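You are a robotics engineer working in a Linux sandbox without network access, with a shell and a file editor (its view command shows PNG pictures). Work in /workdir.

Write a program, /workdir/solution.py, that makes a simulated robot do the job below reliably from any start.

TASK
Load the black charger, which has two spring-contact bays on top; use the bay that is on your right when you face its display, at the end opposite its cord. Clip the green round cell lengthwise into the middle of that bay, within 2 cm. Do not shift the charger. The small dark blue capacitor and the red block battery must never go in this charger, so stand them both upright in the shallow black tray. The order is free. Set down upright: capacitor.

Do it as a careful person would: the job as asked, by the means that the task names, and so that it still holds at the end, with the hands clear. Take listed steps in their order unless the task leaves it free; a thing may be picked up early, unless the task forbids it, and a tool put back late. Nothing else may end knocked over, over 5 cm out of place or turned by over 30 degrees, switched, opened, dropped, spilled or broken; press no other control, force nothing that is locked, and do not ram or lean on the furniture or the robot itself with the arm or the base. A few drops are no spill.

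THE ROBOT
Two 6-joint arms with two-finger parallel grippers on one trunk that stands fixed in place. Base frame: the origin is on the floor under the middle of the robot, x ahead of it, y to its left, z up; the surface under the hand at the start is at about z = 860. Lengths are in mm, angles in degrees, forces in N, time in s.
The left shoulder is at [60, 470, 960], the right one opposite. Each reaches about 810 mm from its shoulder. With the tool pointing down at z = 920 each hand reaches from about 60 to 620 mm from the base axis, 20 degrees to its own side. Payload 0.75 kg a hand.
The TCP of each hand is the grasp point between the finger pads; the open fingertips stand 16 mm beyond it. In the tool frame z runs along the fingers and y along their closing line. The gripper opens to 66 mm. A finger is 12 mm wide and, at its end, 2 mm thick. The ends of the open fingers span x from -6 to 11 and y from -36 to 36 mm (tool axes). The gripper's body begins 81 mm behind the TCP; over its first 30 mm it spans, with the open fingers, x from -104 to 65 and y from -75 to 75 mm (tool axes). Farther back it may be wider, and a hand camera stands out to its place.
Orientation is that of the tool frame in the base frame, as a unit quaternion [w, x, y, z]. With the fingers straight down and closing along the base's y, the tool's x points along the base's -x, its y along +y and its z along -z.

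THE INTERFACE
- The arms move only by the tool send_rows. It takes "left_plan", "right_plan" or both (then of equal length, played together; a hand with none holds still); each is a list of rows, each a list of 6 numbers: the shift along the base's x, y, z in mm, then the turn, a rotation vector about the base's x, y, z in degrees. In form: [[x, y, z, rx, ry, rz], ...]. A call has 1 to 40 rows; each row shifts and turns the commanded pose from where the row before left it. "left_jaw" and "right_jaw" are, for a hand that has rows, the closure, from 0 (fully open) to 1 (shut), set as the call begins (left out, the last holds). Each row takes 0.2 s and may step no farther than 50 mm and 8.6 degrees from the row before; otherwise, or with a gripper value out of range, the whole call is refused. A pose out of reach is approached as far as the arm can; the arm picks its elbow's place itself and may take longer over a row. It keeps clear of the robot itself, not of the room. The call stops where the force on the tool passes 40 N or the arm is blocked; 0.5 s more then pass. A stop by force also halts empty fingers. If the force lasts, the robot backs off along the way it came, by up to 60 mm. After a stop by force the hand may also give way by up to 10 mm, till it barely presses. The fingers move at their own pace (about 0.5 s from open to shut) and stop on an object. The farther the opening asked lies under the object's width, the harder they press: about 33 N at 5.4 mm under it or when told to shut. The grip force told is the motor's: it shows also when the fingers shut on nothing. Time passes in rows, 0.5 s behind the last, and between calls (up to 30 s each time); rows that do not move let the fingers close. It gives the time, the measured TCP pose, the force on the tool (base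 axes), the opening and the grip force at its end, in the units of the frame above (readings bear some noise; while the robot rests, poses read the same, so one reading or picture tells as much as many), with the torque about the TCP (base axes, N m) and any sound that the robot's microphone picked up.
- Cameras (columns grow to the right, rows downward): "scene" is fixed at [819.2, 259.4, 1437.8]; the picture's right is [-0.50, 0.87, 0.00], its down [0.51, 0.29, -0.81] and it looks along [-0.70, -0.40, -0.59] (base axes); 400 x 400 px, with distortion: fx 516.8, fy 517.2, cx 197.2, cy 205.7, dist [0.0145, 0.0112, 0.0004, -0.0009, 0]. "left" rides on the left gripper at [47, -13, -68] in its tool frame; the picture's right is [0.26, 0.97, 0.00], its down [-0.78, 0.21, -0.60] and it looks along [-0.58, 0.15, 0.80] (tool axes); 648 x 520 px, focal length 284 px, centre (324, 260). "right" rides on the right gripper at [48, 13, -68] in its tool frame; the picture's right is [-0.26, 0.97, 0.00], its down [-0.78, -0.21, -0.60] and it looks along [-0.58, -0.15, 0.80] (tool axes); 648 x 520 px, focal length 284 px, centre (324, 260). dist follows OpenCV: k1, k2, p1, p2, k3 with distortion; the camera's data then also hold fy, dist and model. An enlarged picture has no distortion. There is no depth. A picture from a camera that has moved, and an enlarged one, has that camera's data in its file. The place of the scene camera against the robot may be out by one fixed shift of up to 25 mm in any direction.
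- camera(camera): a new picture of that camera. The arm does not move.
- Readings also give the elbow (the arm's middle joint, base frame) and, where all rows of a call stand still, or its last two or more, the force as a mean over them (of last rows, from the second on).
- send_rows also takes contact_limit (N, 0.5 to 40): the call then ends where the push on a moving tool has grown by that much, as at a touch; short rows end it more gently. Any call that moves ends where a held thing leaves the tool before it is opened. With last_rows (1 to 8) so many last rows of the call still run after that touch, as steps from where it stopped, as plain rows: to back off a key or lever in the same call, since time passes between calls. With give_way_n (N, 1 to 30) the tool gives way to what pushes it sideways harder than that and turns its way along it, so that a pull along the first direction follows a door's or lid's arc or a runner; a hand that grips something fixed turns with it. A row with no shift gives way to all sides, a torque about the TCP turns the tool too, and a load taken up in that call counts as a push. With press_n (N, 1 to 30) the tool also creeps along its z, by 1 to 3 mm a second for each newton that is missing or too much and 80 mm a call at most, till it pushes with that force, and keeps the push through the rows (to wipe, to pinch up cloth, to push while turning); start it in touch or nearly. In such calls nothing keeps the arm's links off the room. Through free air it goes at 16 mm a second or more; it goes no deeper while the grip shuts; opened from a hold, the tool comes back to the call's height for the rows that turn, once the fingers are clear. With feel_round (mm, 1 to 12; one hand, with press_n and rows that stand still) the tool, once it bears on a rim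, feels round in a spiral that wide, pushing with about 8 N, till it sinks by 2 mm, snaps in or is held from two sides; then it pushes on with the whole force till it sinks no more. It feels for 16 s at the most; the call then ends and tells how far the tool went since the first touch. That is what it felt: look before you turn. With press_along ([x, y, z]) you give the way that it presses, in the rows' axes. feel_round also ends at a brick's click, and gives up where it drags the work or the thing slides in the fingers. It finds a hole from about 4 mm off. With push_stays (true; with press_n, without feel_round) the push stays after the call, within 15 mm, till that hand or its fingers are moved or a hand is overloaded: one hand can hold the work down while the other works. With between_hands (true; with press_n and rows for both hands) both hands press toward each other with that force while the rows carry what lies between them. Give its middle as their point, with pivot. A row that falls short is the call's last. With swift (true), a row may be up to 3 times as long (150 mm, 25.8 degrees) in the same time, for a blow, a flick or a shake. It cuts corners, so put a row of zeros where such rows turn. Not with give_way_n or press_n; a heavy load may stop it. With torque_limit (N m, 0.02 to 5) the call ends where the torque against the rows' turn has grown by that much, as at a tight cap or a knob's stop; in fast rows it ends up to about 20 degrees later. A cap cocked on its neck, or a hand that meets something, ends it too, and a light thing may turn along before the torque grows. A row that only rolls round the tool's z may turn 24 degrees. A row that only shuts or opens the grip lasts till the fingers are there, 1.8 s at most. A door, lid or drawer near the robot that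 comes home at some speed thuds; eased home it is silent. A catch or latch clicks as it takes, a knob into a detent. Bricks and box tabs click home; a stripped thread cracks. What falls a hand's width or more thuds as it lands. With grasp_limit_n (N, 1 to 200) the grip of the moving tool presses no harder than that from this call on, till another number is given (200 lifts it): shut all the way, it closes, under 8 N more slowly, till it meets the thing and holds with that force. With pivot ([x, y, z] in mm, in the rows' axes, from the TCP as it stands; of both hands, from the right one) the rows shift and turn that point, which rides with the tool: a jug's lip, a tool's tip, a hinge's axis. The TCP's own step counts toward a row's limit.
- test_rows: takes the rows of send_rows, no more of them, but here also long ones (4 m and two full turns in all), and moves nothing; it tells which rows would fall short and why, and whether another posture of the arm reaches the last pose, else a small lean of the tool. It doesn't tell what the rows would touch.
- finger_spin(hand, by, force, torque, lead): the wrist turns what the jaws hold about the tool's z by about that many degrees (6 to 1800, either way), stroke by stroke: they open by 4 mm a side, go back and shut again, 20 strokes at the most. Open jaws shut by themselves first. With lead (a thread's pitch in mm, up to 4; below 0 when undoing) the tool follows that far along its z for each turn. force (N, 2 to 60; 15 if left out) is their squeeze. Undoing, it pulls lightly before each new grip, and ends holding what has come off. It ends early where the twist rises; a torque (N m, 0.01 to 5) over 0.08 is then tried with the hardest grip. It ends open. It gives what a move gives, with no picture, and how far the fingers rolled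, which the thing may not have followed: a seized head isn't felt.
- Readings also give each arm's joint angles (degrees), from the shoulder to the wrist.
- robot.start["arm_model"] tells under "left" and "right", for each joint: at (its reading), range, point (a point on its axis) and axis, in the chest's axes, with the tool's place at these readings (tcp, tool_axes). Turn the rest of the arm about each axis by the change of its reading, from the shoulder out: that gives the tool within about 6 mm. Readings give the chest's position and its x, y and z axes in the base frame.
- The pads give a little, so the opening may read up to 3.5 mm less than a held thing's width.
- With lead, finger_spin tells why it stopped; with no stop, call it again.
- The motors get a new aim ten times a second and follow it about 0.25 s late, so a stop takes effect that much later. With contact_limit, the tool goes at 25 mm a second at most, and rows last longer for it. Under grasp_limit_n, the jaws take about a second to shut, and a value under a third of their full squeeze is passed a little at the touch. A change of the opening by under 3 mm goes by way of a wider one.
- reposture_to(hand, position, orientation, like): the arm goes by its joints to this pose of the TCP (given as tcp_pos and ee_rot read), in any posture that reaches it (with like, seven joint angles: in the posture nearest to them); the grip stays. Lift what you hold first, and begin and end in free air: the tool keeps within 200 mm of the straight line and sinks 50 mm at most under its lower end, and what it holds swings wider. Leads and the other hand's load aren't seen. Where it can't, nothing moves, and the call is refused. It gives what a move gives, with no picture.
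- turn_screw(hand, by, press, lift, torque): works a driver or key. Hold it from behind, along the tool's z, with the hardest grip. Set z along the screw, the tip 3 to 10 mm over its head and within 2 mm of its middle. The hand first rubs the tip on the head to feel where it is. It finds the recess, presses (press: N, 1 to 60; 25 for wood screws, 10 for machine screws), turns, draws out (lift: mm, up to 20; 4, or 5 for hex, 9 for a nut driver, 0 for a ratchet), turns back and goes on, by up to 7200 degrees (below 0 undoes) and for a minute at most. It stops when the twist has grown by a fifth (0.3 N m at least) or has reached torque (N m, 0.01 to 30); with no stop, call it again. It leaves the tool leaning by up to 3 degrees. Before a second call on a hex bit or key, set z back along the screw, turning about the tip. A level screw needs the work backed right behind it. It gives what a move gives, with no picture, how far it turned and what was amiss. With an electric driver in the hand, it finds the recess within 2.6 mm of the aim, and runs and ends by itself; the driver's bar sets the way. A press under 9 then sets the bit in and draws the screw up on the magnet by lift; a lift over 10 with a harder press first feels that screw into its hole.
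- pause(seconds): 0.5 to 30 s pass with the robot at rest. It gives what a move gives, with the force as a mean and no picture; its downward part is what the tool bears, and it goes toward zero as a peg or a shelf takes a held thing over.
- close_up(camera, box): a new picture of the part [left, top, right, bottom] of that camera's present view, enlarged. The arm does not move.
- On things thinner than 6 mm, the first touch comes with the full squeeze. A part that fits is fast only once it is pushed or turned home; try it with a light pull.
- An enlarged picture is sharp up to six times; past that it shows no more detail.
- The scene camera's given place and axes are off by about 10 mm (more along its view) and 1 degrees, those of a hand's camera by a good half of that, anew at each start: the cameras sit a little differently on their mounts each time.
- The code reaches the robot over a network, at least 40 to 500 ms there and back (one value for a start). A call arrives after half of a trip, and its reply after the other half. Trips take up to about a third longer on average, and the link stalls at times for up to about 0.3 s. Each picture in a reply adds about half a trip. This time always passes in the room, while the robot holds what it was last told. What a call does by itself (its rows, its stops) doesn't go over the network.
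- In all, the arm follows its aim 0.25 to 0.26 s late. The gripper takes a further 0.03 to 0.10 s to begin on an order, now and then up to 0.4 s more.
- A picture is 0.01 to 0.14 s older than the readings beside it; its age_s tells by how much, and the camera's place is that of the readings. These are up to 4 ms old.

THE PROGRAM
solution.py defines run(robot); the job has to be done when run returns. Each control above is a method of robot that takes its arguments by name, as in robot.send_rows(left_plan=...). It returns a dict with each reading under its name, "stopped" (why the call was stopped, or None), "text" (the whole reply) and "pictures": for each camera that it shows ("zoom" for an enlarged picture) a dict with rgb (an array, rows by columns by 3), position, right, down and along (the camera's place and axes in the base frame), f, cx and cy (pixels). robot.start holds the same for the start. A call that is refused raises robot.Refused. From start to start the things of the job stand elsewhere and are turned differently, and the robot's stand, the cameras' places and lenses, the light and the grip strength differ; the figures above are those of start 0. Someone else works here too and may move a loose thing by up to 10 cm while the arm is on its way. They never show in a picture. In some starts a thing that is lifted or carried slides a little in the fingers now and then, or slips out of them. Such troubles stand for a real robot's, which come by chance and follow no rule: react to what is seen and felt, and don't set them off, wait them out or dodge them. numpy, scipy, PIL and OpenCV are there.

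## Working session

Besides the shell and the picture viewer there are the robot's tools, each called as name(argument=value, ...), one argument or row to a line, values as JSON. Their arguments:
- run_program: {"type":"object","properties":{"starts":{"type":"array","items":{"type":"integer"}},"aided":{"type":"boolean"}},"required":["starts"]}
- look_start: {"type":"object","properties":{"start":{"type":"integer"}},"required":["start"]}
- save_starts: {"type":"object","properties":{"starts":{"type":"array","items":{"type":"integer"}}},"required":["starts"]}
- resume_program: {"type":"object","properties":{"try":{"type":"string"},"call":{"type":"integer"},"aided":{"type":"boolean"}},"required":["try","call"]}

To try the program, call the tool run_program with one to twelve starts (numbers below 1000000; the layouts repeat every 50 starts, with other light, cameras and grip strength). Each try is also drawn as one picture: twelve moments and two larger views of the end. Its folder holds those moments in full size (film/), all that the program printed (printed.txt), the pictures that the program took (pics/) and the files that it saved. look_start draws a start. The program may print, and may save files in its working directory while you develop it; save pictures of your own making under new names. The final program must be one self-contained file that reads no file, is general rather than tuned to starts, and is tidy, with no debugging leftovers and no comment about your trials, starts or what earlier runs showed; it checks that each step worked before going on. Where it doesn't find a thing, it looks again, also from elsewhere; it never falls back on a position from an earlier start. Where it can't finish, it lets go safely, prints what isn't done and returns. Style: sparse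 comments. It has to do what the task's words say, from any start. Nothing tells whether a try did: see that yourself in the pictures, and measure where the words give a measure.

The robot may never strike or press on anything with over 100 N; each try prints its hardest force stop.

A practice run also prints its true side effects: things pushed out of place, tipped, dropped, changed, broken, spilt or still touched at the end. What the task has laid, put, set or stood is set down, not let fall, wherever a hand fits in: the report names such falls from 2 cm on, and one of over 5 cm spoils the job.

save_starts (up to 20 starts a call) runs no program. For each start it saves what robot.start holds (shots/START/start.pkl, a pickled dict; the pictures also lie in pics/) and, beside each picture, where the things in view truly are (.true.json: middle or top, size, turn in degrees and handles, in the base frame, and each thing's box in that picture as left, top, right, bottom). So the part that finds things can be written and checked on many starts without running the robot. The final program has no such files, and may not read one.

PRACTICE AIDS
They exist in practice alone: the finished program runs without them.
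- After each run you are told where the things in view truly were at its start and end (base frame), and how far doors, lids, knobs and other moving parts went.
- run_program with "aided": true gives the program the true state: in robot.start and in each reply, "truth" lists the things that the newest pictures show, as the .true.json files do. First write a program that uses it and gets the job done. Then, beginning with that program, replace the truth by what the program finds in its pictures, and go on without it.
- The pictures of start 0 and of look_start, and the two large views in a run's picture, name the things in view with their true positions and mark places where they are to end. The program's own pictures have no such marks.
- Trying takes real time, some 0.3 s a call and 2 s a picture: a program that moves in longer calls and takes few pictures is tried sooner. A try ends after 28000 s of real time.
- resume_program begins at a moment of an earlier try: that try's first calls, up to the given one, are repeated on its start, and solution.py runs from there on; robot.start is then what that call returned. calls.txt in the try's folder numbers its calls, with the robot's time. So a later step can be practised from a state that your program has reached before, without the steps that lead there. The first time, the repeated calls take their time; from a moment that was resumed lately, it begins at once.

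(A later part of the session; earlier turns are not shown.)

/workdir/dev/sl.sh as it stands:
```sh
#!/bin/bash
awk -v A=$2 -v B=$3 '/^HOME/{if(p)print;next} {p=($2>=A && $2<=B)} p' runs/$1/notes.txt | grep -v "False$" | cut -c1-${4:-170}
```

```bash
cd /workdir && cat src/40_fixtures.py src/50_things.py
```

```text
# ---------------------------------------------------------------- charger and tray

class Fixture:
    """Something that stays level on the bench. Its frame lies in the middle of its top; `place` is x, y and heading."""

    def __init__(self):
        self.place, self.known = np.zeros(3), False
        self.body = box_corners((*-self.half, -self.height), (*self.half, 0))

    def pose_at(self, place):
        return Pose((place[0], place[1], TABLE + self.height), turn(Z * place[2]))

    @property
    def pose(self):
        return self.pose_at(self.place)

    @property
    def box(self):
        return Box(self.pose, self.body[0], self.body[-1])

    def covers(self, point, margin=0.0):
        return self.known and np.all(np.abs(self.pose.inverse()(point)[:2]) < self.half + margin)

    def outline(self, eye):
        """Top or bottom edge of each side. A side seen at a glancing angle mirrors the bench, so its top edge shows."""
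        samples = []
        for normal, way in ((X, Y), (-X, Y), (Y, X), (-Y, X)):
            facing = unit(eye - normal * self.top) @ normal
            for corner, used in ((self.top, facing < 0.4), (self.foot, facing > 0.22)):
                middle = (normal + Z) * corner
                if used:
                    samples += along(middle - way * corner, middle + way * corner, "grey", self.top * Z - 8 * Z, 4.0, self.radius)
        return samples

    def search(self, view, count=3):
        """Places where a grey patch of this size lies on the bench, the likeliest first."""
        grid = level_grid((140, -620), (720, 620), TABLE + self.height / 2, 4)
        evidence = (np.float32(view.mask("grey")) - view.mask("bench")) * (view.hidden == 0)
        evidence = view.sample(evidence, view.project(grid), 0)
        patch = level_grid((-128, -128), (129, 129), 0, 4)
        scores = []
        for yaw in range(0, 180, 10):
            outside = (np.abs(patch @ turn(Z * yaw))[..., :2] - self.half).max(axis=-1)
            core, rim = outside < -2, (outside > 10) & (outside < 32)
            scores.append(cv2.filter2D(evidence, -1, np.float32(core / core.sum() - rim / rim.sum())))
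        best, yaws, poses = np.max(scores, axis=0), 10 * np.argmax(scores, axis=0), []
        while len(poses) < count and best.max() > 0.7:
            index = np.unravel_index(best.argmax(), best.shape)
            poses.append(self.pose_at((*grid[index][:2], yaws[index])))
            best[np.linalg.norm(grid - grid[index], axis=-1) < 70] = 0
        return poses

    def fit(self, view, guess, slack):
        """`slack` is the doubt that the arm's errors leave in a pose seen there."""
        spread = np.minimum([14, 14, 14, 4, 4, 6], 1.5 * slack + [14, 14, 1, 0.4, 0.4, 6])
        roughs = [fit_edges(view, guess, self.rough_edges, spread, reaches) for reaches in ([14, 8, 5, 3], [4, 3])]
        fits = [fit_edges(view, rough.pose, self.edges, 2 * spread, [2.5, 1.5, 1, 0.6]) for rough in roughs]
        return max(fits, key=lambda fit: fit.count)


class Tray(Fixture):
    name, half, height, floor = "tray", np.array([75.0, 55.0]), 22.0, TABLE + 3.8
    top, foot, radius = np.array([74.5, 54.5, -0.5]), np.array([74.0, 54.0, -20.0]), 10.0
    least_share, least_count, blur = 0.72, 45, np.array([1.2] * 3 + [0.8] * 3)

    def edges(self, eye):
        return self.outline(eye)

    rough_edges = edges

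    def walls(self):
        ends = [Box(self.pose, (x - 2, -55, -22), (x + 2, 55, 0)) for x in (-73, 73)]
        return ends + [Box(self.pose, (-75, y - 2, -22), (75, y + 2, 0)) for y in (-53, 53)]

    def guesses(self, view, guess):
        flipped = self.known and guess.R[:, 0] @ self.pose.R[:, 0] < 0
        return [guess @ Pose(shift, turn(Z * 180 * flipped)) for shift in (0 * X, 24 * X, -24 * X, 24 * Y, -24 * Y)]


class Charger(Fixture):
    """The display faces its -y; the cord and the two plus marks are at its +y, so the right bay lies at +x."""

    name, half, height, floor = "charger", np.array([42.0, 48.0]), 42.5, TABLE + 42.5
    top, foot, radius = np.array([41.8, 47.7, -0.3]), np.array([41.4, 47.6, -38.0]), 4.0
    marks = np.array([[-17.5, 34.36, 0], [17.5, 34.36, 0]])
    least_share, least_count, blur = 0.65, 55, np.array([0.4] * 3 + [0.2] * 3)

    def in_bay(self, rise, slope):
        """Pose of a cell in the right bay, plus to plus, with its middle above its seat and its minus end sloping up."""
        return self.pose @ Pose((17.5, 0, 0.5 + rise), turn(-X * (90 + slope)))

    @property
    def seated(self):
        return self.in_bay(0, 0)

    def contacts(self):
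        return [Box(self.pose, (x - 5, y - 2, 0), (x + 5, y + 2, 6)) for x in (-17.5, 17.5) for y in (-26, 26)]

    def deck_edges(self, eye):
        """The two plus marks and, from near by, the seams across the deck at both ends of the bays."""
        samples = []
        for mark, quarter in itertools.product(self.marks, range(4)):
            stroke, side = turn(Z * 90 * quarter)[:, :2].T
            for flank in (mark - 0.79 * side, mark + 0.79 * side):
                samples += along(flank + 1.1 * stroke, flank + 2.7 * stroke, "light", mark + 2 * stroke, 0.8, 0)
            samples.append((mark + 3.09 * stroke, side, "light", mark))
        for y, (left, right), side in itertools.product((-26.35, 26.35), ((-41, -27), (-8, 8), (27, 41)), (-0.5, 0.5)):
            if np.linalg.norm(eye - Y * y) < 150:
                samples += along((left, y + side, -0.1), (right, y + side, -0.1), "faint", np.array([left, y + 20 * side, 0]), 4.0)
        return samples

    def rough_edges(self, eye):
        """Without the display's side where that shows, since the display's frame looks like an outline."""
        return [sample for sample in self.outline(eye) if sample[0][1] > -47 or eye[1] > -47] + self.deck_edges(eye)

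    def edges(self, eye):
        samples = self.outline(eye) + self.deck_edges(eye)
        for x, outward in ((-26.24, -1), (-8.7, 1), (8.7, -1), (26.24, 1)):
            if (eye[0] - x) * outward < -0.12 * eye[2]:
                samples += along((x, -23, -0.2), (x, 23, -0.2), "light", np.array([x + 9 * outward, 0, 0]), 4.0)
        return samples

    def guesses(self, view, guess):
        """Poses in which two white marks of the right size and spacing lie on a grey box."""
        size = int(1.6 * view.scale(guess.p)) * 2 + 3
        light = view.channel("light")
        ground = cv2.morphologyEx(light, cv2.MORPH_OPEN, np.ones((size, size), np.uint8))
        white = (light - ground > 0.3) & (light > 1.45 * ground) & (light > 0.7) & (np.abs(view.channel("red")) < 0.7)
        _, _, stats, centres = cv2.connectedComponentsWithStats(np.uint8(white & (view.hidden == 0)))
        grey = np.where(view.hidden, np.nan, view.mask("grey"))

        def greyness(points):
            return np.nanmean(np.r_[0, view.sample(grey, view.project(points)[None])[0]])

        marks, hits = [], []
        for (_, _, width, height, area), centre in zip(stats[1:], centres[1:] + 0.5):
            point = view.on_level(centre, guess.p[2])
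            scale = view.scale(point)
            if 3 < max(width, height) / scale < 11 and 3 < area / scale ** 2 < 40 and greyness(point + ring(6, 0)) > 0.75:
                marks.append(point)
        top = level_grid((-36, -42), (37, 43), 0, 12).reshape(-1, 3)
        for a, b in itertools.permutations(marks[:40], 2):
            if 30 < np.linalg.norm(b - a) < 40:
                middle = (a + b) / 2
                pose = Pose(middle, turn(Z * heading(b - a))) @ Pose(-self.marks.mean(axis=0))
                if greyness(pose(top)) > 0.8:
                    body, grown = (view.fill(np.zeros_like(view.hidden), pose(self.body), m * view.scale(middle)) for m in (0, 8))
                    hits.append((np.nanmean(grey[body > 0]) - np.nanmean(np.r_[1, grey[grown > body]]), pose))
        poses = [pose for _, pose in sorted(hits, key=lambda hit: -hit[0])]
        if not self.known:
            return poses[:4]
        kept = Pose(guess.p, self.pose.R)
        shifts = sorted((seen - mark for seen in marks for mark in kept(self.marks)), key=np.linalg.norm)
        poses = [pose for pose in poses if pose.R[:, 1] @ kept.R[:, 1] > 0.5][:2]
        return poses + [kept] + [kept.moved(shift) for shift in shifts[:2] if np.linalg.norm(shift) < 15]


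# ---------------------------------------------------------------- the three loose things

LYING = turn(Y * 90)
STRADDLE = 8.0


class Thing:
    """Its z runs from its foot to its silver end. `paint` is its coloured body, `metal` what stands out of that,
    and `bare` are points, with their normals, that don't have its colour."""

    def __init__(self):
        self.pose, self.relays, self.approaches = None, 0, []
        self.presses, self.felt_home, self.clipped = 0, False, False

    @property
    def upright(self):
        return self.pose.R[2, 2] > 0.95

    def bottom(self, pose):
        return pose(np.vstack([self.paint, self.metal]))[:, 2].min()

    @property
    def body(self):
        return box_corners(self.low, self.high)

    def edges(self, eye):
        return outline(self.paint, eye, self.channel, 1.5)

    def blobs(self, view):
        """Pixels of each patch of its colour that has about its size, the best match first."""
        mask = np.uint8(view.mask(self.colour) & (view.hidden == 0))
        gap = int(1.5 * view.scale(view.on_level(view.size / 2, TABLE))) * 2 + 1
        count, labels, stats, centres = cv2.connectedComponentsWithStats(cv2.dilate(mask, np.ones((gap, gap), np.uint8)))
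        found = []
        for label in np.argsort(-stats[1:, 4])[:60] + 1:
            pixels = np.float32(np.argwhere((labels == label) & (mask > 0))[:, ::-1] + 0.5)
            point = view.on_level(centres[label], TABLE + 10)
            share = cv2.contourArea(cv2.convexHull(pixels)) / view.scale(point) ** 2 / self.area
            if len(pixels) > 8 and 0.12 < share < 4 and 130 < point[0] < 600 and abs(point[1]) < 600:
                found.append((abs(np.log(share)), pixels))
        return [pixels for _, pixels in sorted(found, key=lambda blob: blob[0])]

    def shine(self, view, pose):
        """How well the parts without its colour show as such; 0 where none is in sight."""
        points, normals = pose(self.bare[:, :3]), self.bare[:, 3:] @ pose.R.T
        points = points[(np.sum(unit(view.pose.p - points) * normals, axis=1) > 0.33) & view.sees(points)]
        if len(points) < 2:
            return 0.0
        colours = view.sample(view.rgb, view.project(points)[None], 1)
        return 2 * np.mean(coloured("pale", colours) if isinstance(self, Cell) else ~coloured(self.colour, colours)) - 0.9

    def glitter(self, view, pose):
        """How much fine detail shows where its metal stands out; 0 where that is out of sight."""
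        scale = view.scale(pose.p)
        metal, body = (view.fill(np.zeros_like(view.hidden), pose(part)) for part in (self.metal, self.paint))
        rim, in_front = np.ones((int(scale) * 2 + 1,) * 2, np.uint8), (view.pose.p - pose.p) @ pose.R[:, 2] > 0
        metal = (metal > 0) & (cv2.dilate(body | view.hidden, rim) <= cv2.erode(body, rim) * in_front)
        busy = np.sum(view.detail[metal] > 0.02) / max(metal.sum(), 1)
        return (2 * min(busy / self.detail, 1) - 1) * min(metal.sum() / scale ** 2 / 40, 1)

    def match(self, view, pixels, floors, slack, likely=()):
        """The resting pose that best explains a patch of its colour, or None; `likely` poses are always tried."""
        shown = cv2.fillConvexPoly(np.zeros_like(view.hidden), cv2.convexHull(np.int32(pixels)), 1)
        clear = view.hidden[::3, ::3] == 0
        shown = (shown[::3, ::3] > 0) & clear
        middle = 3 * np.argwhere(shown).mean(axis=0)[::-1]

        def drawn(pose):
            return (view.fill(np.zeros_like(view.hidden), pose(self.paint))[::3, ::3] > 0) & clear

        def overlap(pose):
            body = drawn(pose)
            return np.sum(body & shown) / np.sum(body | shown)

        def centred(rotation, level):
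            pose = Pose(view.on_level(middle, level), rotation)
            body = np.argwhere(drawn(pose))
            return pose.moved(pose.p - view.on_level(3 * body.mean(axis=0)[::-1], level)) if len(body) else pose

        guesses = [centred(turn(Z * yaw) @ rest, floor - self.bottom(Pose(R=rest)))
                   for floor in floors for rest, yaws in self.rests for yaw in yaws]
        guesses.sort(key=lambda pose: -overlap(pose) - 0.05 * self.shine(view, pose))
        results = []
        for guess in guesses[:6] + [centred(pose.R, pose.p[2]) for pose in likely]:
            fit = fit_edges(view, guess, self.edges, slack * [0, 0, 1, 1, 1, 0] + [5, 5, 1, 0.3, 0.3, 15], [4, 2.5, 1.5, 1])
            pose = fit.pose
            if fit.share > 0.6 and fit.count > 12 and overlap(pose) > 0.5 and view.sees(pose(self.paint)).mean() > 0.6:
                expected = sum(np.linalg.norm(pose.p - p.p) < 8 and pose.R[:, 2] @ p.R[:, 2] > 0.9 for p in [*likely, self.pose] if p)
                results.append((overlap(pose) + fit.share + 0.15 * (self.shine(view, pose) + self.glitter(view, pose) + expected), pose))
        return max(results, key=lambda result: result[0], default=(0, None))[1]


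class Grasp:
    """The tip's pose in a thing's frame: swung from end-on by `swing`, and `depth` past the point `level` on its axis."""

    def __init__(self, swing, level, depth, width, spare, spin=0, cost=0.0):
        rotation = turn(Z * spin) @ turn(Y * swing) @ DOWN
        self.pose, self.width = Pose(Z * level + rotation[:, 2] * depth, rotation), width
        self.opening, self.cost = width + spare, cost + 1.5 * (spare < 12)


def side_on(swings, reach):
    """Swing, level and depth of grasps on a lying thing, with the lowest corner of the tips `reach` below its axis."""
    return [(side * swing, 0, (reach - 5 * abs(np.cos(np.radians(swing)))) / np.sin(np.radians(swing)))
            for swing in swings for side in (1, -1)]


def straddle(swing):
    """The tip's pose in the cell's frame with the corners of both fingers on the middle of its back."""
    rotation = turn(Y * swing) @ DOWN
    corner = min((5 * side * rotation[:, 0] for side in (1, -1)), key=lambda corner: corner[0] * swing)
    return Pose((5.75 * np.sign(swing), 0, 0) - corner * (abs(swing) != 90), rotation)


def facing(normal, points):
    return np.c_[points, np.tile(normal, (len(points), 1))]


class Cell(Thing):
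    name, colour, channel, area = "cell", "green", "green", 550
    paint = np.vstack([ring(6.6, -25.1), ring(7, -24.6), ring(7, 14.5)])
    low, high = np.array([-7, -7, -25]), np.array([7, 7, 25])
    bare = np.vstack([np.c_[ring(7, z, 16), ring(1, 0, 16)] for z in (17, 21)])
    metal, detail = np.vstack([ring(6, 17), ring(6, 23)]), 0.4
    rests = [(LYING, range(0, 360, 15))]
    turns = [turn(Z * spin) for spin in range(0, 360, 5)]
    grasps = [Grasp(*hold, 14, spare, cost=cost) for reach, cost in ((4.5, 0), (3, 0.8), (1, 4))
              for hold in side_on(range(50, 131, 10), reach) for spare in (16, 8)]
    grasps += [Grasp(swing, level, depth, 14, 12, cost=5) for swing, _, depth in side_on((70, 90, 110), 3) for level in (-14, 14)]
    straddles = [straddle(side * swing) for swing in range(50, 131, 10) for side in (1, -1)]

    def edges(self, eye):
        band = ring(7, 14.5)
        seam = [sample for a, b in zip(band, np.roll(band, 1, axis=0)) if unit((a + b) * [1, 1, 0]) @ unit(eye - a) > 0.3
                for sample in along(a, b, "green", (a + b) / 2 - Z, 1.0, 0)]
        return [sample for sample in super().edges(eye) if sample[0][2] < 14] + seam


class Capacitor(Thing):
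    name, colour, channel, area = "capacitor", "blue", "grey", 330
    paint, disc = np.vstack([ring(7.8, -12.3), ring(7.8, 11.6), ring(7.05, 12.3)]), ring(6.2, 12.2)
    low, high = np.array([-7.7, -7.7, -12.3]), np.array([7.7, 7.7, 18.7])
    bare = facing(Z, ring(4, 12.2, 12))
    metal, detail = np.vstack([ring(4.5, 13.5), ring(4.5, 18.5)]), 0.25
    rests = [(np.eye(3), [0]), (LYING, range(0, 360, 15))]
    turns, stances = [turn(Z * spin) for spin in range(0, 360, 10)], [np.eye(3)]
    holds = [(swing, 2, 5) for swing in range(-30, 31, 15)] + [(swing, 3, 2) for swing in (-50, -45, -40, 40, 45, 50)]
    grasps = [Grasp(*hold, 15, spare) for hold in holds + side_on((70, 90, 110), 4.5) for spare in (20, 9)]
    grasps += [Grasp(swing, 6, 3, 15, 14, cost=0.7) for swing in range(-30, 31, 15)]

    def edges(self, eye):
        rim = outline(self.disc, eye, "light", 1.5) if unit(eye - 12 * Z)[2] > 0.3 else []
        return super().edges(eye) + rim


class Battery(Thing):
    name, colour, channel, area = "battery", "red", "red", 1000
    paint = np.vstack([rounded_rectangle(12.85, 8.7, 2.9, z) for z in (-22, 22)])
    low, high = np.array([-13, -9, -22]), np.array([13, 9, 26])
    bare = np.vstack([facing(Z, ring(1.5, 25.5, 4) + X * x) for x in (-6.4, 6.4)]
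                     + [facing(side, np.linspace((-8, 0, 16), (8, 0, 16), 8) + 8.7 * side) for side in (Y, -Y)])
    metal, detail = box_corners((-10, -3, 23), (10, 3, 26)), 0.4
    rests = [(rest, range(0, 180, 15)) for rest in (np.eye(3), DOWN)] + [(LYING @ turn(Z * spin), range(0, 360, 15)) for spin in (0, 90)]
    turns, stances = [np.eye(3), turn(Z * 180)], [turn(Z * yaw) for yaw in range(0, 180, 15)]
    holds = [(swing, 6, 6) for swing in range(-30, 31, 15)] + [(swing, 4, 3) for swing in (-50, -45, -40, 40, 45, 50)]
    grasps = [Grasp(*hold, width, spare, spin) for hold in holds + side_on((70, 90, 110), 6)
              for width, spin in ((17.5, 0), (26, 90)) for spare in (20, 9)]
```

```bash
cd /workdir && cat src/60_room.py
```

```text
# ---------------------------------------------------------------- looking and calibrating

CRUISE = TABLE + 100


def finger_edges(opening):
    samples = []
    for side in (1, -1):
        near, ridge, far, _, _, ridge_top, far_top, _ = finger(opening, side, 32)
        inside = (ridge_top + far_top) / 2
        samples += along(near, far, "dark", inside, 1.0, 1.5)
        samples += along(ridge, ridge_top, "dark", inside, 2) + along(far, far_top, "dark", inside, 2)
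    return samples


class Clutter:
    """How high anything may stand at each place: what no picture has shown to be air over the bare bench."""

    corner, step, levels = np.array([140, -580]), 4, np.array([3, 9, 16, 24, 32, 40, 48])

    def __init__(self):
        self.points = np.stack([level_grid(self.corner, (640, 580), TABLE + z, self.step) for z in self.levels])
        self.empty = np.zeros(self.points.shape[:3], bool)

    def carve(self, view):
        bare = cv2.morphologyEx(np.uint8(view.mask("bench")), cv2.MORPH_CLOSE, np.ones((3, 3), np.uint8)) * (view.hidden == 0)
        bare = cv2.erode(bare, cv2.getStructuringElement(cv2.MORPH_ELLIPSE, (13, 13)))
        self.empty |= view.sample(bare, view.project(np.vstack(self.points)), 0).reshape(self.empty.shape) > 0.5

    def heights(self, boxes):
        """The map, without the places that known boxes account for."""
        heights = (~self.empty * (self.levels[:, None, None] + 4.0)).max(axis=0)
        for box in boxes:
            heights[box.distance(self.points[0] * [1, 1, 0] + Z * (box.top - 1)) < 8] = 0
        return heights

    def read(self, heights, points):
        cells = np.clip(np.int32((points[..., :2] - self.corner) / self.step + 0.5), 0, np.array(heights.shape[::-1]) - 1)
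        return heights[cells[..., 1], cells[..., 0]]


class Room:
    """The cameras, and one Kalman filter for the arms' joint errors and the places of charger and tray."""

    def __init__(self, robot):
        self.robot = robot
        self.arms = [Arm(robot, name) for name in HANDS]
        self.charger, self.tray = Charger(), Tray()
        self.state = np.zeros(30)
        self.doubt = np.diag(np.square([1.3, 1.3, 1.3, 3, 3, 3, 1.5, 1.5, 1.5, 0.5, 0.5, 0.5] * 2 + [200] * 6))
        for arm, first in zip(self.arms, (0, 12)):
            arm.slot = slice(first, first + 12)
            arm.errors = self.state[arm.slot]
        for fixture, first in ((self.charger, 24), (self.tray, 27)):
            fixture.slot = slice(first, first + 3)
            fixture.place = self.state[fixture.slot]
        self.table = {name: table_colour(picture["rgb"]) for name, picture in robot.start["pictures"].items()}
        self.things = [Battery(), Capacitor(), Cell()]
        self.clutter, self.uncarved, self.busy = Clutter(), [], None

    def look(self, arm=None, box=None, at_load=False):
        """A picture from a hand's camera, or from the scene camera."""
        name = arm.name if arm else "scene"
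        if box is None:
            picture = self.robot.camera(camera=name)["pictures"][name]
        else:
            picture = self.robot.close_up(camera=name, box=box)["pictures"]["zoom"]
        if self.table[name] is None:
            self.table[name] = table_colour(picture["rgb"])
        table = 170 * TABLE_TINT if self.table[name] is None else self.table[name]
        view = View(picture, arm.tip @ arm.mount if arm else camera_pose(picture), table)
        view.arm = arm
        if arm:
            view.q = arm.q
            for side, part in itertools.product((1, -1), (finger, knuckle)):
                view.hide(arm.tip(part(arm.opening, side)), view.f / 110)
            if arm.load and not at_load:
                view.hide(arm.tip(arm.held(arm.load.body)), view.f / 50)
            self.uncarved += [view] * (box is None)
        return view

    def zoom(self, view, points, margin, at_load=False):
        """An enlarged picture of the points, from the camera of a view that is still current."""
        pixels = view.project(points)
        low, high = pixels.min(axis=0), pixels.max(axis=0)
        share = np.clip(((high - low + 2 * margin * view.scale(points.mean(axis=0))) / view.size).max(), 1 / 6, 1)
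        half = share * view.size / 2
        middle = np.clip((low + high) / 2, half, view.size - half)
        return self.look(view.arm, [int(round(v)) for v in np.r_[middle - half, middle + half]], at_load)

    def nearest_arm(self, point):
        return min(self.arms, key=lambda arm: np.linalg.norm(point - arm.shoulder) - 40 * (arm is self.busy))

    def travel(self, arm, goal):
        """Takes a hand to a pose by way of the free air, once the other is out of the way. An empty hand opens."""
        if self.busy not in (None, arm):
            self.park(self.busy)
        self.busy = arm
        tip, goals = arm.tip, []
        if np.linalg.norm((goal.p - tip.p)[:2]) > 15 or np.linalg.norm(tip.step_to(goal)[3:]) > 15:
            goals = [arm.above(pose, CRUISE - pose.p[2]) for pose in (tip, goal) if pose.p[2] < CRUISE - 15]
        arm.move(*[pose for pose in goals if arm.solve(pose) is not None], goal, **({} if arm.load else arm.jaw(FULL_OPENING)))

    def park(self, arm):
        self.travel(arm, Pose((250, 380 * arm.sign, CRUISE + 70), DOWN))
        self.busy = None

    def vantage(self, arm, point, yaw, distance=200.0):
        """A tip pose from which the hand's camera sees the point just beyond the fingertips."""
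        hinge = unit(np.cross(point - arm.shoulder, Z))
        for lean, change in itertools.product((0, 10, 20, 30, 40, 50), (0, 20)):
            rotation = turn(hinge * lean) @ turn(Z * (yaw + change)) @ DOWN
            pose = Pose(point - rotation @ (arm.mount.p + distance * unit([-0.26, 0.09 * arm.sign, 0.96])), rotation)
            pose.p[2] = max(pose.p[2], CRUISE - 10)
            if arm.posture(pose.p, rotation)[0] < LONGEST_STRETCH - 15 and arm.solve(pose) is not None:
                return pose
        return None

    def align_camera(self, arm):
        """Finds the camera's true place on the hand from the outline of the fingers."""
        for y, yaw in ((400, 0), (330, -50), (200, 40), (120, -90)):
            self.travel(arm, Pose((240, y * arm.sign, CRUISE), turn(Z * yaw * arm.sign) @ DOWN))
            fingers, doubt, shares = Pose(), np.diag(np.square([8, 8, 8, 0.7, 0.7, 0.7])), []
            for opening, reaches in ((FULL_OPENING, [16, 10, 5, 2, 1]), (24, [3, 2, 1, 0.6])):
                if opening < FULL_OPENING:
                    arm.grip(opening, rows=3)
                view, edges = self.look(arm), finger_edges(arm.opening)
                self.uncarved.pop()
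                view.pose, view.hidden[:] = arm.mount, 0
                fit = fit_edges(view, fingers, lambda eye: edges, doubt, reaches)
                fingers, doubt = fit.pose, np.linalg.inv(np.linalg.inv(doubt) + fit.information)
                shares.append(fit.share)
            if min(shares) > 0.75:
                arm.mount = fingers.inverse() @ arm.mount
                return
        raise Trouble(f"the {arm.name} camera doesn't show its fingers clearly")

    def slack(self, arm, point):
        """The doubt (mm, degrees) that an arm's unknown errors leave in the pose of something seen at a point."""
        if arm is None:
            return np.array([20, 20, 15, 1.5, 1.5, 1.5])
        seen = arm.tip.inverse() @ Pose(point)
        slopes = np.array([Pose(point).step_to(arm.tip_at(arm.q, arm.errors + d) @ seen) for d in 0.1 * np.eye(12)]).T / 0.1
        return np.sqrt(np.diag(slopes @ self.doubt[arm.slot, arm.slot] @ slopes.T))

    def learn(self, fixture, view, fit):
        """Takes a sighting into the filter; tells whether it agreed with a level thing on the bench.

        Only a full view may give the fixture a new place."""
        arm, seen = view.arm, view.pose.inverse() @ fit.pose
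        weight = fit.information @ np.linalg.inv(np.eye(6) + np.diag(fixture.blur ** 2) @ fit.information)

        def miss(state):
            return fixture.pose_at(state[fixture.slot]).step_to(arm.tip_at(view.q, state[arm.slot]) @ arm.mount @ seen)

        for moved in [False] * fixture.known + [True] * (fit.count > fixture.least_count):
            start, doubt = self.state.copy(), self.doubt.copy()
            if moved:
                start[fixture.slot] = *fit.pose.p[:2], heading(fit.pose.R[:, 0])
                doubt[fixture.slot], doubt[:, fixture.slot] = 0, 0
                doubt[fixture.slot, fixture.slot] = 200 ** 2 * np.eye(3)
            state, prior = start.copy(), np.linalg.inv(doubt)
            for _ in range(4):
                error = miss(state)
                slopes = np.array([miss(state + d) - error for d in 0.01 * np.eye(30)]).T / 0.01
                information = prior + slopes.T @ weight @ slopes
                state -= np.linalg.solve(information, slopes.T @ weight @ error + prior @ (state - start))
            surprise = miss(state) @ weight @ miss(state) + (state - start) @ prior @ (state - start)
            if surprise < (40 if fit.share > 0.8 else 15):
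                self.state[:], self.doubt, fixture.known = state, np.linalg.inv(information), True
                return True
        return False

    def unsettle(self, fixture):
        """Allows for a touch having shifted a fixture a little."""
        self.doubt[fixture.slot, fixture.slot] += np.eye(3)

    def sight(self, arm, fixture, expected):
        """Measures a fixture from where the hand is; tells whether it was seen near the expected point."""
        view = self.look(arm)
        spots = [fixture.pose] * fixture.known + [p for p in fixture.search(view) if np.linalg.norm(p.p - expected) < 140]
        for spot in spots[:3]:
            close = self.zoom(view, spot(fixture.body), 22)
            fits = [fixture.fit(close, guess, self.slack(arm, spot.p)) for guess in fixture.guesses(close, spot)]
            for fit in sorted(fits, key=lambda fit: -fit.count):
                pinned = np.linalg.eigvalsh(fit.information[:2, :2])[0] > 2 and fit.count > fixture.least_count / 2
                if pinned and fit.share > fixture.least_share and self.learn(fixture, close, fit):
                    return True
        return False

    def view_fixture(self, arm, fixture, point, yaw, distance=200.0):
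        pose = self.vantage(arm, point, yaw * arm.sign, distance)
        if pose is None:
            return False
        self.travel(arm, pose)
        return self.sight(arm, fixture, point)

    def find_fixture(self, arm, fixture):
        hints = [fixture.pose] * fixture.known + fixture.search(self.look())
        sweep = [fixture.pose_at((x, y * arm.sign, 0)) for y in (0, 150, 300, -150) for x in (440, 300)]
        for hint in hints + sweep:
            if any(self.view_fixture(arm, fixture, hint.p, yaw, 230) for yaw in ((0, -60) if hint in hints else (0,))):
                return
        raise Trouble(f"the {fixture.name} wasn't found")

    def calibrate(self):
        left, right = self.arms
        self.busy = right
        for arm, near, far in ((left, self.charger, self.tray), (right, self.tray, self.charger)):
            self.align_camera(arm)
            self.find_fixture(arm, near)
            for yaw, distance in ((65, 210), (-90, 185)):
                self.view_fixture(arm, near, near.pose.p, yaw, distance)
            hints = [far.pose] if far.known else far.search(self.look(), 1)
            for hint in hints:
                self.view_fixture(arm, far, hint.p, -60, 280)

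    def heights(self):
        """The clutter map, brought up to date."""
        while self.uncarved:
            view = self.uncarved.pop()
            view.pose = view.arm.tip_at(view.q) @ view.arm.mount
            self.clutter.carve(view)
        known = [Box(thing.pose, thing.low, thing.high) for thing in self.things if thing.pose is not None]
        return self.clutter.heights(known + [self.charger.box, self.tray.box])

    def floors(self, view, pixel):
        """Heights of the surfaces that something seen at a pixel may rest on."""
        on_deck = self.charger.covers(view.on_level(pixel, self.charger.floor + 7), 8)
        in_tray = self.tray.covers(view.on_level(pixel, self.tray.floor + 12), 5)
        return [self.tray.floor if in_tray else TABLE] + [self.charger.floor, self.charger.floor - 5] * bool(on_deck)

    def patches(self, thing, view, anywhere):
        """Where a thing may be in a view, as sets of points; those near its last known place come first."""
        patches = [view.on_level(pixels, TABLE + 12) for pixels in thing.blobs(view)]
        if thing.pose is None:
            return patches
        gaps = [np.linalg.norm(patch.mean(axis=0) - thing.pose.p) for patch in patches]
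        last = [thing.pose(thing.body)] if min(gaps, default=99) > 30 and view.sees(thing.pose.p)[0] else []
        near = [patch for patch, gap in zip(patches, gaps) if gap < 140]
        return last + near + [patch for patch, gap in zip(patches, gaps) if gap >= 140 and anywhere]

    def spot(self, arm, thing, view=None, anywhere=True):
        """Looks for a thing from where a camera is, and notes its pose; at a new place it has to show whole."""
        view = view or self.look(arm)
        for patch in self.patches(thing, view, anywhere)[:4]:
            close, point = self.zoom(view, patch, 20), patch.mean(axis=0)
            blobs = sorted(thing.blobs(close), key=lambda blob: np.linalg.norm(blob - close.project(point), axis=1).mean())
            for blob in blobs[:1]:
                floors = self.floors(close, blob.mean(axis=0))
                slack, likely = self.slack(arm, point), []
                if self.charger.floor in floors:
                    slack = slack + [0, 0, 3, 8, 8, 0]
                    likely = [self.charger.in_bay(*rest) for rest in ((0, 0), (5.5, 14), (3.5, -7)) if isinstance(thing, Cell)]
                pose = thing.match(close, blob, floors, slack, likely)
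                if pose and (close.shows_whole(blob) or thing.pose and np.linalg.norm(pose.p - thing.pose.p) < 30):
                    thing.pose = pose
                    return True
        return False

    def spot_others(self, arm, thing, view):
        for other in self.things:
            if other is not thing:
                self.spot(arm, other, view, anywhere=False)

    def search(self, thing):
        """Looks for a thing with a hand's camera: from where it is, from over the likeliest place, then all over."""
        if self.busy and self.spot(self.busy, thing):
            return
        self.spot(None, thing)
        points = [np.array([x, y, TABLE]) for y in (60, 220, -100, 380, -260, -420) for x in (290, 450)]
        if thing.pose is not None:
            points = [thing.pose.p] + sorted(points, key=lambda point: np.linalg.norm(point - thing.pose.p))
        for yaw, point in itertools.product((0, -80), points):
            arm = self.nearest_arm(point)
            pose = self.vantage(arm, point, yaw * arm.sign, 230)
            if pose is not None:
                self.travel(arm, pose)
                if self.spot(arm, thing):
                    return
        thing.pose = None
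        raise Trouble(f"the {thing.name} wasn't found")
```

```bash
cd /workdir && grep -n "battery\|PRINT\|plan\|~" runs/031_start5022/notes.txt | grep -v "False$" | cut -c1-220 | sed -n 1,80p; cat dev/b8.py
```

```text
17:spot 53 left battery True [397.1 180.3 882.9] z [-0. -0.  1.] err [ 7.1 -3.7 -1.1]
18:spot 55 left battery True [397.  180.7 882.6] z [-0. -0.  1.] err [ 7.  -3.3 -1.4]
19:not yet 55 battery [  5.  434.4   0.6] [-0.7 -0.3 57.3] true [ 10. 434.  13.] [860.0, 908.0]
20:PLAN 55 battery left open 37.5 [397.  180.7 882.6] y-94 p0 r0 bench cost 5.2
21:spot 58 left battery True [397.4 180.4 882.2] z [-0.  0.  1.] err [ 7.4 -3.6 -1.8]
24:spot 63 left battery True [397.2 180.7 882.2] z [-0. -0.  1.] err [ 7.2 -3.3 -1.8]
35:spot 83 left battery True [312.7   0.3 881.7] z [-0.  0.  1.] err [ 6.7 -3.7 -2.3]
36:not yet 83 battery [-76.9 252.9  -0.3] [-0.   0.  57.3] true [-74. 254.  13.] [860.0, 908.0]
37:PLAN 83 battery right open 46 [312.7   0.3 881.7] y0 p0 r0 tray cost 0.1
38:spot 87 right battery True [312.3   1.6 882.5] z [-0.  0.  1.] err [ 6.3 -2.4 -1.5]
41:spot 91 right battery True [312.6   3.1 882.8] z [-0. -0.  1.] err [ 6.6 -0.9 -1.2]
47:    ~ 100 TRAY 380 -255 871 yaw 3.0 tilt 0
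49:PRINT TROUBLE 100 the right hand was stopped: stopped in row 18 (right hand): the held thing left the tool; the commanded pose i
52:spot 109 scene battery True [ 292.7 -171.   864.3] z [-0.9 -0.3 -0.1] err [-1.3  9.  -4.7]
53:spot 112 right battery True [ 302.8 -180.4  869.5] z [-0.9 -0.3 -0. ] err [ 8.8 -0.4  0.5]
54:not yet 112 battery [-84.4  72.1 -12.5] [-54.4 -18.   -0.1] true [-86.  75.  -2.] [860.0, 877.0]
55:PRINT TROUBLE 112 no hand has a safe way to move the battery
56:spot 115 right battery True [ 302.2 -180.3  869.3] z [-0.9 -0.3 -0. ] err [ 8.2 -0.3  0.3]
57:not yet 115 battery [-84.9  72.2 -12.7] [-54.4 -18.   -0.1] true [-86.  75.  -2.] [860.0, 877.0]
58:PRINT TROUBLE 115 no hand has a safe way to move the battery
59:spot 118 right battery True [ 302.3 -180.2  869.5] z [-0.9 -0.3 -0. ] err [ 8.3 -0.2  0.5]
60:not yet 118 battery [-84.8  72.3 -12.5] [-54.4 -18.   -0.2] true [-86.  75.  -2.] [860.0, 877.0]
61:PRINT TROUBLE 118 no hand has a safe way to move the battery
62:spot 121 right battery True [ 302.4 -180.5  869.3] z [-0.9 -0.3 -0. ] err [ 8.4 -0.5  0.3]
63:not yet 121 battery [-84.8  72.  -12.7] [-54.4 -18.   -0.2] true [-86.  75.  -2.] [860.0, 877.0]
87:spot 159 right battery True [ 300.2 -176.2  870.3] z [-1.  -0.3  0. ] err [6.2 3.8 1.3]
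110:spot 199 left battery True [ 302.  -180.9  870. ] z [-0.9 -0.3 -0. ] err [ 8.  -0.9  1. ]
123:    ~ 222 CHARGER 431 2 883 yaw 1.0 tilt 0
125:    ~ 223 rechargeable cell 447 4 908 yaw -6.0 tilt 27
134:    ~ 237 rechargeable cell 448 3 903 yaw 2.0 tilt 21
146:spot 259 scene battery True [ 292.7 -170.9  864.3] z [-0.9 -0.3 -0.1] err [-1.3  9.1 -4.7]
147:spot 263 right battery True [ 302.6 -179.9  869.7] z [-0.9 -0.3 -0. ] err [8.6 0.1 0.7]
148:not yet 263 battery [-81.8  78.9 -12.3] [-54.3 -18.3  -0.1] true [-86.  75.  -2.] [860.0, 877.0]
149:PLAN 263 battery right open 35 [ 300.6 -180.5  867.4] y-161 p40 r0 tray cost 14.4
150:spot 266 right battery True [ 302.1 -177.7  872.9] z [-1.  -0.3  0. ] err [8.1 2.3 3.9]
153:spot 270 right battery True [ 302.7 -177.8  870.5] z [-0.9 -0.3 -0. ] err [8.7 2.2 1.5]
166:spot 299 right battery True [ 422.1 -253.5  885.1] z [0. 0. 1.] err [ 6.1 -2.5 -2.9]
167:ARRIVED 299 battery [34.7  2.4  3.1] [ 0.1  0.1 57.3] true [36.  4. 17.] [864.0, 912.0]
175:spot 313 right battery True [ 421.9 -254.3  888.4] z [ 0. -0.  1.] err [ 5.9 -3.3  0.4]
176:ARRIVED 313 battery [36.2  2.8  6.4] [ 0.1 -0.  57.3] true [36.  4. 17.] [864.0, 912.0]
183:PRINT Done: the battery in the tray
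184:PRINT Done: the capacitor in the tray
185:PRINT Done: the cell in the charger
# replays the clutter map of a run up to call n and plans for a thing
exec(open('dev/env.py').read())
run,n,k=sys.argv[1],int(sys.argv[2]),'bce'.index(sys.argv[3])
s=int(run.split('start')[1])%50
class Rob: start=pickle.load(open(f'shots/{s}/start.pkl','rb'))
room=Room(Rob); R=[r for r in records('runs/'+run) if r['n']<=n]
room.state[:]=R[-1]['state']; room.charger.known=room.tray.known=True
for r in R[4:]:
    if r['tip'] and not r['zoom']:
        arm=room.arms[r['cam']=='right']; arm.mount=Pose(*r['tip']).inverse()@Pose(*r['pose']); arm.q=r['q']
        if r['opening']>30: room.clutter.carve(view_of(r,arm.tip_at(r['q'])@arm.mount))
import re
for l in open('runs/%s/notes.txt'%run):
    w=l.split()
    if w and w[0]=='spot' and int(w[1])<=n and w[4]=='True':
        p,z=[np.array(b.split(),float) for b in re.findall(r'\[(.*?)\]',l)[:2]]
        [t for t in room.things if t.name==w[3]][0].pose=Pose(p,turn_between(Z,unit(z+1e-3)))
T=room.things[k]; P=Planner(room,T); arm,g,tip,site=P.plan()
print(arm.name,g.opening,g.cost,tip.p,heading(-tip.R[:,0]),np.degrees(np.arcsin(tip.R[2,:2])),site.kind,P.best(arm,P.here(),g.pose,g.opening)[1])
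c=np.int32((T.pose.p[:2]-room.clutter.corner)/4+.5); print(np.int32(P.heights[c[1]-8:c[1]+9,c[0]-8:c[0]+9]))
```

```bash
cd /workdir && dev/sl.sh 031_start6023 175 320 200 | grep -v "^settle" | head -120
```

```text
hold 175 share 0.62 -0.05 -0.09 -0.13 [-0.2 -0.6 -0. ] z [ 52.7   2.7 -22.4] err [ 8.9 -3.9 -1.9] w 12.8
spot 176 left battery True [ 356.6 -253.7  888.2] z [ 0. -0.  1.] err [ 6.6 -3.7  0.2]
LAY 180 model [17.   0.9 11.2] true [18.  4. 33.] [900.0, 931.0]
    ~ 181 rechargeable cell 447 1 906 yaw 2.0 tilt 19
grip 181 17.7 0.0 [458.4   0.6 910.9] y-87 p-37 r0
learn 185 left charger share 0.84 119 miss [-0.7 -1.6  0.1 -0.2 -0.1 -0.1] surprise 2.2 True [440.   -2.6  -0.4]
spot 187 left cell True [456.9  -0.3 906.7] z [0.  1.  0.1] err [ 9.9 -1.3  0.7]
PRESS 187 left [456.7  -7.  911.2] y-93 p-29 r4 stretch 547
learn 190 left charger share 0.91 127 miss [ 1.1  1.2  0.2 -0.2  0.1 -0.1] surprise 7.1 True [440.6  -2.4  -0.3]
spot 192 left cell True [458.    0.9 907. ] z [0.  1.  0.1] err [11.  -0.1  1. ]
push 198 [-0. -1. -4.] [458.    6.7 914.5] [ 1.7 -3.1  7.8] w 8.6 1.6 true [18.  1. 23.]
push 199 [-0.  -1.7 -7. ] [458.2   6.7 914. ] [11.8 -8.9 16.9] w 8.9 3.1 true [18.  1. 23.]
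    ~ 200 CHARGER 430 -1 883 yaw -1.0 tilt 0
push 200 [ -0.   -2.5 -10. ] [454.8   7.  905.6] [ 3.2 -2.7 11. ] w 13.1 18.6 true [14.  1. 24.]
    ~ 202 CHARGER 428 0 883 yaw -1.0 tilt 0
HOME False [457.5   7.1 911.2] rise 5.6
    ~ 204 CHARGER 428 -1 883 yaw -1.0 tilt 0
push 205 [ 0.  1. -4.] [456.4 -22.2 911.3] [ 4.3 -5.2 11.6] w 8.9 0.7 true [19.  1. 23.]
HOME True [457.3 -20.9 911.2] rise 0.0
learn 210 left charger share 0.85 117 miss [-2.1 -1.1 -0.3  0.   0.1 -1. ] surprise 3.2 True [438.7  -3.3  -1.3]
spot 212 left cell True [457.2  -1.5 906.4] z [0.  1.  0.1] err [10.2 -1.5  0.4]
learn 214 left charger share 0.84 117 miss [-0.  -0.7 -0.6 -0.   0.1 -0.1] surprise 2.6 True [438.8  -3.7  -1.3]
spot 216 left cell True [457.4  -1.8 906.2] z [0.  1.  0.1] err [10.4 -1.8  0.2]
PRESS 216 left [455.5  -8.4 911.2] y-94 p-29 r4 stretch 548
learn 219 left charger share 0.86 118 miss [-0.4  0.5 -0.4  0.1  0.   0. ] surprise 2.8 True [438.6  -3.3  -1.3]
spot 221 left cell True [456.7  -0.6 906.5] z [0.  1.  0.1] err [ 9.7 -0.6  0.5]
push 225 [-0. -1. -4.] [455.8   6.3 915.2] [-3.9  6.4  6.4] w 7.5 1.3 true [18.  1. 23.]
push 226 [-0.  -1.7 -7. ] [455.3   5.6 914.9] [ 5.5 -2.2 13.3] w 7.8 2.9 true [18.  1. 23.]
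push 227 [ -0.1  -2.5 -10. ] [455.3   4.7 914.8] [ 9.  -4.9 15.9] w 8.1 2.8 true [18.  1. 23.]
push 228 [ -0.1  -3.2 -13. ] [455.    4.1 914.5] [ 4.9 -2.  17.6] w 8.5 4.5 true [17.  1. 23.]
push 229 [ -0.1  -4.  -16. ] [454.7   4.2 914.2] [-0.5  3.5 17.1] w 9.3 6.4 true [17.  1. 23.]
    ~ 230 CHARGER 427 -1 883 yaw -1.0 tilt 0
push 230 [ -0.1  -4.7 -19. ] [454.1   4.3 913.7] [ 8.8 -3.4 22.9] w 9.3 7.8 true [18.  1. 23.]
  STOP 231 stopped in row 2 (left hand): the held thing left the tool; the commanded pose is now the measured one
HOME False [455.6   6.  911.2] rise 5.3
push 236 [ 0.  1. -4.] [454.1 -24.6 909.4] [-2.2  1.   6.8] w 10.0 16.1 true [17.  1. 23.]
HOME True [454.9 -22.  911.2] rise 0.0
learn 241 left charger share 0.95 150 miss [-1.   0.4 -0.2 -0.  -0.  -0. ] surprise 0.7 True [437.7  -2.9  -1.3]
spot 243 left cell True [454.   -0.4 906.8] z [0.  1.  0.1] err [10.  -0.4  0.8]
learn 245 left charger share 0.96 151 miss [ 0.1 -0.4 -0.5 -0.  -0.  -0. ] surprise 1.5 True [437.7  -3.   -1.3]
spot 247 left cell True [454.1  -1.2 906.1] z [0.  1.  0.1] err [10.1 -1.2  0.1]
PLAN 247 cell right open 30 [454.2  -0.8 905.6] y90 p-37 r-1 bay cost 6.7
spot 251 right cell True [454.   -3.9 906.8] z [0.  1.  0.1] err [10.  -3.9  0.8]
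spot 254 right cell True [453.6  -1.8 904.5] z [0.  1.  0.1] err [ 9.6 -1.8 -1.5]
    ~ 257 CHARGER 428 0 883 yaw -1.0 tilt 0
grip 257 12.4 33.1 [453.7  -0.1 904.8] y89 p-35 r0
hold 260 share 0.97 [0.9 0.1 0. ] z [-50.   -0.7  28. ] err [ 9.6 -2.4 -1.6] w 12.4
route 260 [453.6   0.4 939.9] y90 p-34 r0 > [450.   -8.8 944.2] y94 p-14 r-9 [-0. -0.  0.]
learn 263 right charger share 0.93 126 miss [-0.9  2.1 -1.5  0.3 -0.3 -0.2] surprise 5.1 True [436.7  -3.3  -1.3]
hold 265 share 1.00 [0.7 0.  0.4] z [-50.2  -0.5  27.6] err [ 9.2 -3.3 -1. ] w 12.5
    ~ 269 CHARGER 427 0 883 yaw -1.0 tilt 0
LAY 270 model [19.   1.1 10.8] true [19.  1. 31.] [900.0, 929.0]
    ~ 271 rechargeable cell 446 0 908 yaw -5.0 tilt 21
grip 271 18.0 0.1 [455.2  -2.4 913.8] y93 p-14 r-9
learn 275 right charger share 0.84 122 miss [-1.1 -1.1 -2.9 -0.2  0.3  0.2] surprise 25.6 True [434.4  -5.4  -1.3]
spot 277 right cell True [452.9  -5.4 906.8] z [ 0.   1.  -0.3] err [ 6.9 -5.4 -1.2]
PRESS 277 right [451.3  -1.1 910.4] y90 p-19 r-4 stretch 563
learn 280 right charger share 0.89 154 miss [ 1.3  0.3  0.9  0.1 -0.1  0.1] surprise 8.0 True [434.4  -5.   -1.4]
spot 282 right cell True [453.5  -5.  909. ] z [ 0.   1.  -0.3] err [ 7.5 -5.   1. ]
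    ~ 287 rechargeable cell 445 0 905 yaw -5.0 tilt 11
push 287 [ 0.  1. -4.] [447.1 -13.4 915.2] [-2.3 -3.9  3.9] w 7.6 0.0 true [18.  0. 22.]
    ~ 288 CHARGER 427 1 883 yaw -1.0 tilt 0
push 288 [ 0.   1.7 -7. ] [446.7 -12.9 910.8] [10.8  9.6 15.4] w 7.6 0.0 true [19.  0. 20.]
    ~ 290 rechargeable cell 449 1 903 yaw 0.0 tilt 0
    ~ 290 CHARGER 430 1 883 yaw 0.0 tilt 0
HOME True [451.1 -14.7 910.4] rise 9.0
push 294 [-0. -1. -4.] [451.6  13.3 910.7] [ 6.3  6.1 12. ] w 7.8 0.6 true [19.  0. 20.]
    ~ 296 CHARGER 431 0 883 yaw 0.0 tilt 0
HOME True [451.7  13.3 910.4] rise 0.0
learn 299 right charger share 0.87 141 miss [ 4.7  0.9  0.5  0.1 -0.1  1.2] surprise 11.9 True [438.7  -4.1  -0.2]
spot 301 right cell True [457.7  -4.5 904.5] z [ 0.   1.  -0.1] err [ 7.7 -5.5  1.5]
learn 303 right charger share 0.85 139 miss [ 0.5  0.5 -0.   0.  -0.1  0. ] surprise 1.6 True [438.9  -3.9  -0.2]
spot 305 right cell True [457.7  -4.1 904.1] z [ 0.   1.  -0.1] err [ 7.7 -5.1  1.1]
ARRIVED 305 cell [18.8 -0.2  1.6] [ 0.9 57.2 -3.4] true [19.  1. 20.] [896.0, 910.0]
learn 308 right tray share 0.95 83 miss [-1.3  0.2  0.2 -0.2  0.   0.3] surprise 0.7 True [ 382.9 -254.2   -0.6]
spot 310 right battery True [ 354.  -253.7  888.2] z [-0. -0.  1.] err [ 4.  -3.7  0.2]
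ARRIVED 310 battery [-28.9   0.2   6.2] [-0.1 -0.5 57.3] true [-30.   0.  17.] [864.0, 912.0]
learn 312 right tray share 0.96 86 miss [ 1.3  0.7 -0.8 -0.   1.2  0.5] surprise 3.2 True [ 383.4 -254.1   -0.4]
spot 314 right capacitor True [ 416.3 -252.6  876.7] z [-0. -0.  1.] err [ 4.3 -3.6 -2.3]
ARRIVED 314 capacitor [33.   1.8 -5.3] [-0.1 -0.  57.3] true [32.  1.  8.] [864.0, 895.0]
learn 317 right charger share 0.89 148 miss [-1.  -0.9  0.6 -0.3  0.1 -0.1] surprise 4.7 True [438.7  -4.3  -0.2]
spot 319 right cell True [457.8  -4.3 902.6] z [-0.  1.  0.] err [ 7.8 -5.3 -0.4]
ARRIVED 319 cell [19.1  0.1  0.1] [-0.1 57.3  0.3] true [19.  1. 20.] [896.0, 910.0]
END 320 392.3
```

```bash
cd /workdir && cat dev/b6.py dev/env.py dev/e12.py; cat dev/mk.py
```

```text
exec(open('dev/env.py').read())
lay=pickle.load(open('dev/lay.pkl','rb'))
def desc(arm,p): 
    return 'y%4d p%3d r%3d s%d b%d'%(heading(-p.R[:,0]),np.degrees(np.arcsin(p.R[2,0])),np.degrees(np.arcsin(p.R[2,1])),*arm.posture(p.p,p.R)[:2])
def setup(s):
    class Rob: start=pickle.load(open(f'shots/{s}/start.pkl','rb'))
    room=Room(Rob); L=lay[s]
    for F,n in((room.charger,'cell charger'),(room.tray,'antistatic tray')): F.place[:2]=L[n]['centre'][:2]; F.known=True
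    room.clutter.empty[:,:,(room.clutter.points[0,0,:,0]>(185 if L['cell charger']['centre'][0]<450 else 235))]=True
    B,C,E=room.things
    B.pose=Pose([*L['block battery']['centre'][:2],882],turn(Z*L['block battery']['yaw'])); C.pose=Pose([*L['capacitor']['centre'][:2],872.2]); E.pose=Pose(L['rechargeable cell']['centre'],turn(-X*90))
    return room
if __name__=='__main__':
  for s in map(int,sys.argv[1:]):
    room=setup(s)
    for T in room.things:
        for leg in range(3):
            t=time.time(); P=Planner(room,T)
            try: arm,g,tip,site=P.plan()
            except Trouble as e: print(s,T.name,e); break
            end,c=P.best(arm,site,g.pose,g.width+5); new=end@g.pose.inverse()
            print(s,T.name[:4],arm.name[0],'o%d'%g.opening,desc(arm,tip),'>',site.kind,new.p.round().astype(int),desc(arm,end),'%.1fs'%(time.time()-t)); T.pose=new
            if site.kind!='bench': break
            T.relays+=1
import sys,glob,time,json; sys.path.insert(0,'dev')
from logs import *
for f in sorted(glob.glob('src/*.py')): exec(compile(open(f).read(),f,'exec'))
np.set_printoptions(precision=2,suppress=True,linewidth=170)
def draw(im,view,pose,samples,col=(0,0,255)):
    for u in view.project(pose([s[0] for s in samples])):
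        cv2.circle(im,tuple(((u-.5)*16).astype(int)),24,col,-1,cv2.LINE_AA,4)
def hull(im,view,P,col=(0,0,255)):
    cv2.polylines(im,[cv2.convexHull(np.int32(np.clip(view.project(P),-4000,4000)))],True,col,1)
def label(im,t): cv2.putText(im,t,(5,30),0,0.9,(0,255,255),2)
def records(run):
    R=pickle.load(open(run+'/rec.pkl','rb')); files=sorted(f for f in glob.glob(run+'/pics/*.png') if not f.split('/')[-1].startswith('000'))
    files=files[len(files)-len(R):]
    for r,f in zip(R,files): r['file']=f
    return R
def rgb(r): return cv2.imread(r['file'])[:,:,::-1]
def view_of(r,pose=None):
    p=dict(r['pic'],rgb=rgb(r)); v=View(p,pose or Pose(*r['pose']),r['table'])
    if r['tip']:
        for side,part in itertools.product((1,-1),(finger,knuckle)): v.hide(Pose(*r['tip'])(part(r['opening'],side)),v.f/110)
    return v

def hide_green(v):
    m=np.uint8(v.mask('green'))*(v.hidden==0); n,l,st,_=cv2.connectedComponentsWithStats(np.uint8(m))
    if n>1 and st[1:,4].max()>300:
        k=1+st[1:,4].argmax(); v.hidden|=cv2.dilate(np.uint8(l==k),np.ones((21,21),np.uint8))
    return v

# ======== stress: own drops, false beliefs
STRESS = dict(rng=None, dropped=set(), fooled=set(), armed=False)
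def rng(robot):
    if STRESS['rng'] is None: STRESS['rng'] = np.random.default_rng(int(abs(robot.start['right_tcp_pos'][0] * 10) + robot.start['pictures']['scene']['rgb'].sum() % 1000))
    return STRESS['rng']
_route = Planner.route
def route(s, arm, held, goal):
    STRESS['armed'] = arm.load.name not in STRESS['dropped']; return _route(s, arm, held, goal)
Planner.route = route
_play = Arm.play
def play(s, path, *a, **k):
    if STRESS['armed']:
        STRESS['armed'] = False; STRESS['dropped'].add(s.load.name); STRESS['views'] = s.load
        cut = int(len(path) * rng(s.robot).uniform(0.15, 0.95)) + 1
        _play(s, path[:cut]); note('DROP', s.robot.n, s.load.name, ds(s.tip))
        _play(s, (path[cut:cut + 3] or path[-1:]), **s.jaw(s.opening + 10)); s.grip(0, rows=3)
        raise Trouble('dropped on purpose')
    return _play(s, path, *a, **k)
Arm.play = play
_advance = Job.advance
def advance(s, t):
    room = s.room; r = rng(room.robot)
    if STRESS.get('views') is t and not t.upright:
        STRESS['views'] = None; keep = t.pose; arm = room.nearest_arm(keep.p); note('FELL', t.name, tr(t.name))
        for yaw in (70, 0, -70, -140):
            pose = room.vantage(arm, keep.p, yaw * arm.sign, r.uniform(150, 220))
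            if pose is not None: room.travel(arm, pose); t.pose = None; room.spot(arm, t)
        t.pose = keep
    if t.name not in STRESS['fooled']:
        STRESS['fooled'].add(t.name)
        if r.random() < 0.4:
            shift = turn(Z * r.uniform(0, 360)) @ X * r.uniform(30, 100); t.pose = t.pose.moved(shift, Z * r.uniform(-40, 40)); note('FOOL', t.name, shift)
        if t.name == 'capacitor' and r.random() < 0.3:
            shift = turn(Z * r.uniform(0, 360)) @ X * r.uniform(30, 100); room.tray.place += [*shift[:2], r.uniform(-20, 20)]; note('FOOL tray', shift)
            b = room.things[0]; b.pose = b.pose.moved(shift)
    _advance(s, t)
Job.advance = advance
import sys,glob,base64,zlib
parts=[open(f).read() for f in sorted(glob.glob('src/*.py'))]
src=''.join(parts)
for a,b in (('print(trouble)','report(trouble)'),('surprise = miss','surprise = self.surprise = miss'),('        if not np.isfinite(cost):','        self.cost = cost\n        if not np.isfinite(cost):'),('        score, pose = max(fits','        self.fits = fits\n        score, pose = max(fits')):
    assert a in src,a
    src=src.replace(a,b)
parts=[src,open('dev/rec.py').read()]
if len(sys.argv)>2: parts.append('SNAP=%r\n'%base64.b64encode(zlib.compress(open(sys.argv[2],'rb').read())).decode())
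parts.append(open(sys.argv[1]).read())
open('solution.py','w').write(''.join(parts)); compile(''.join(parts),'s','exec')
```

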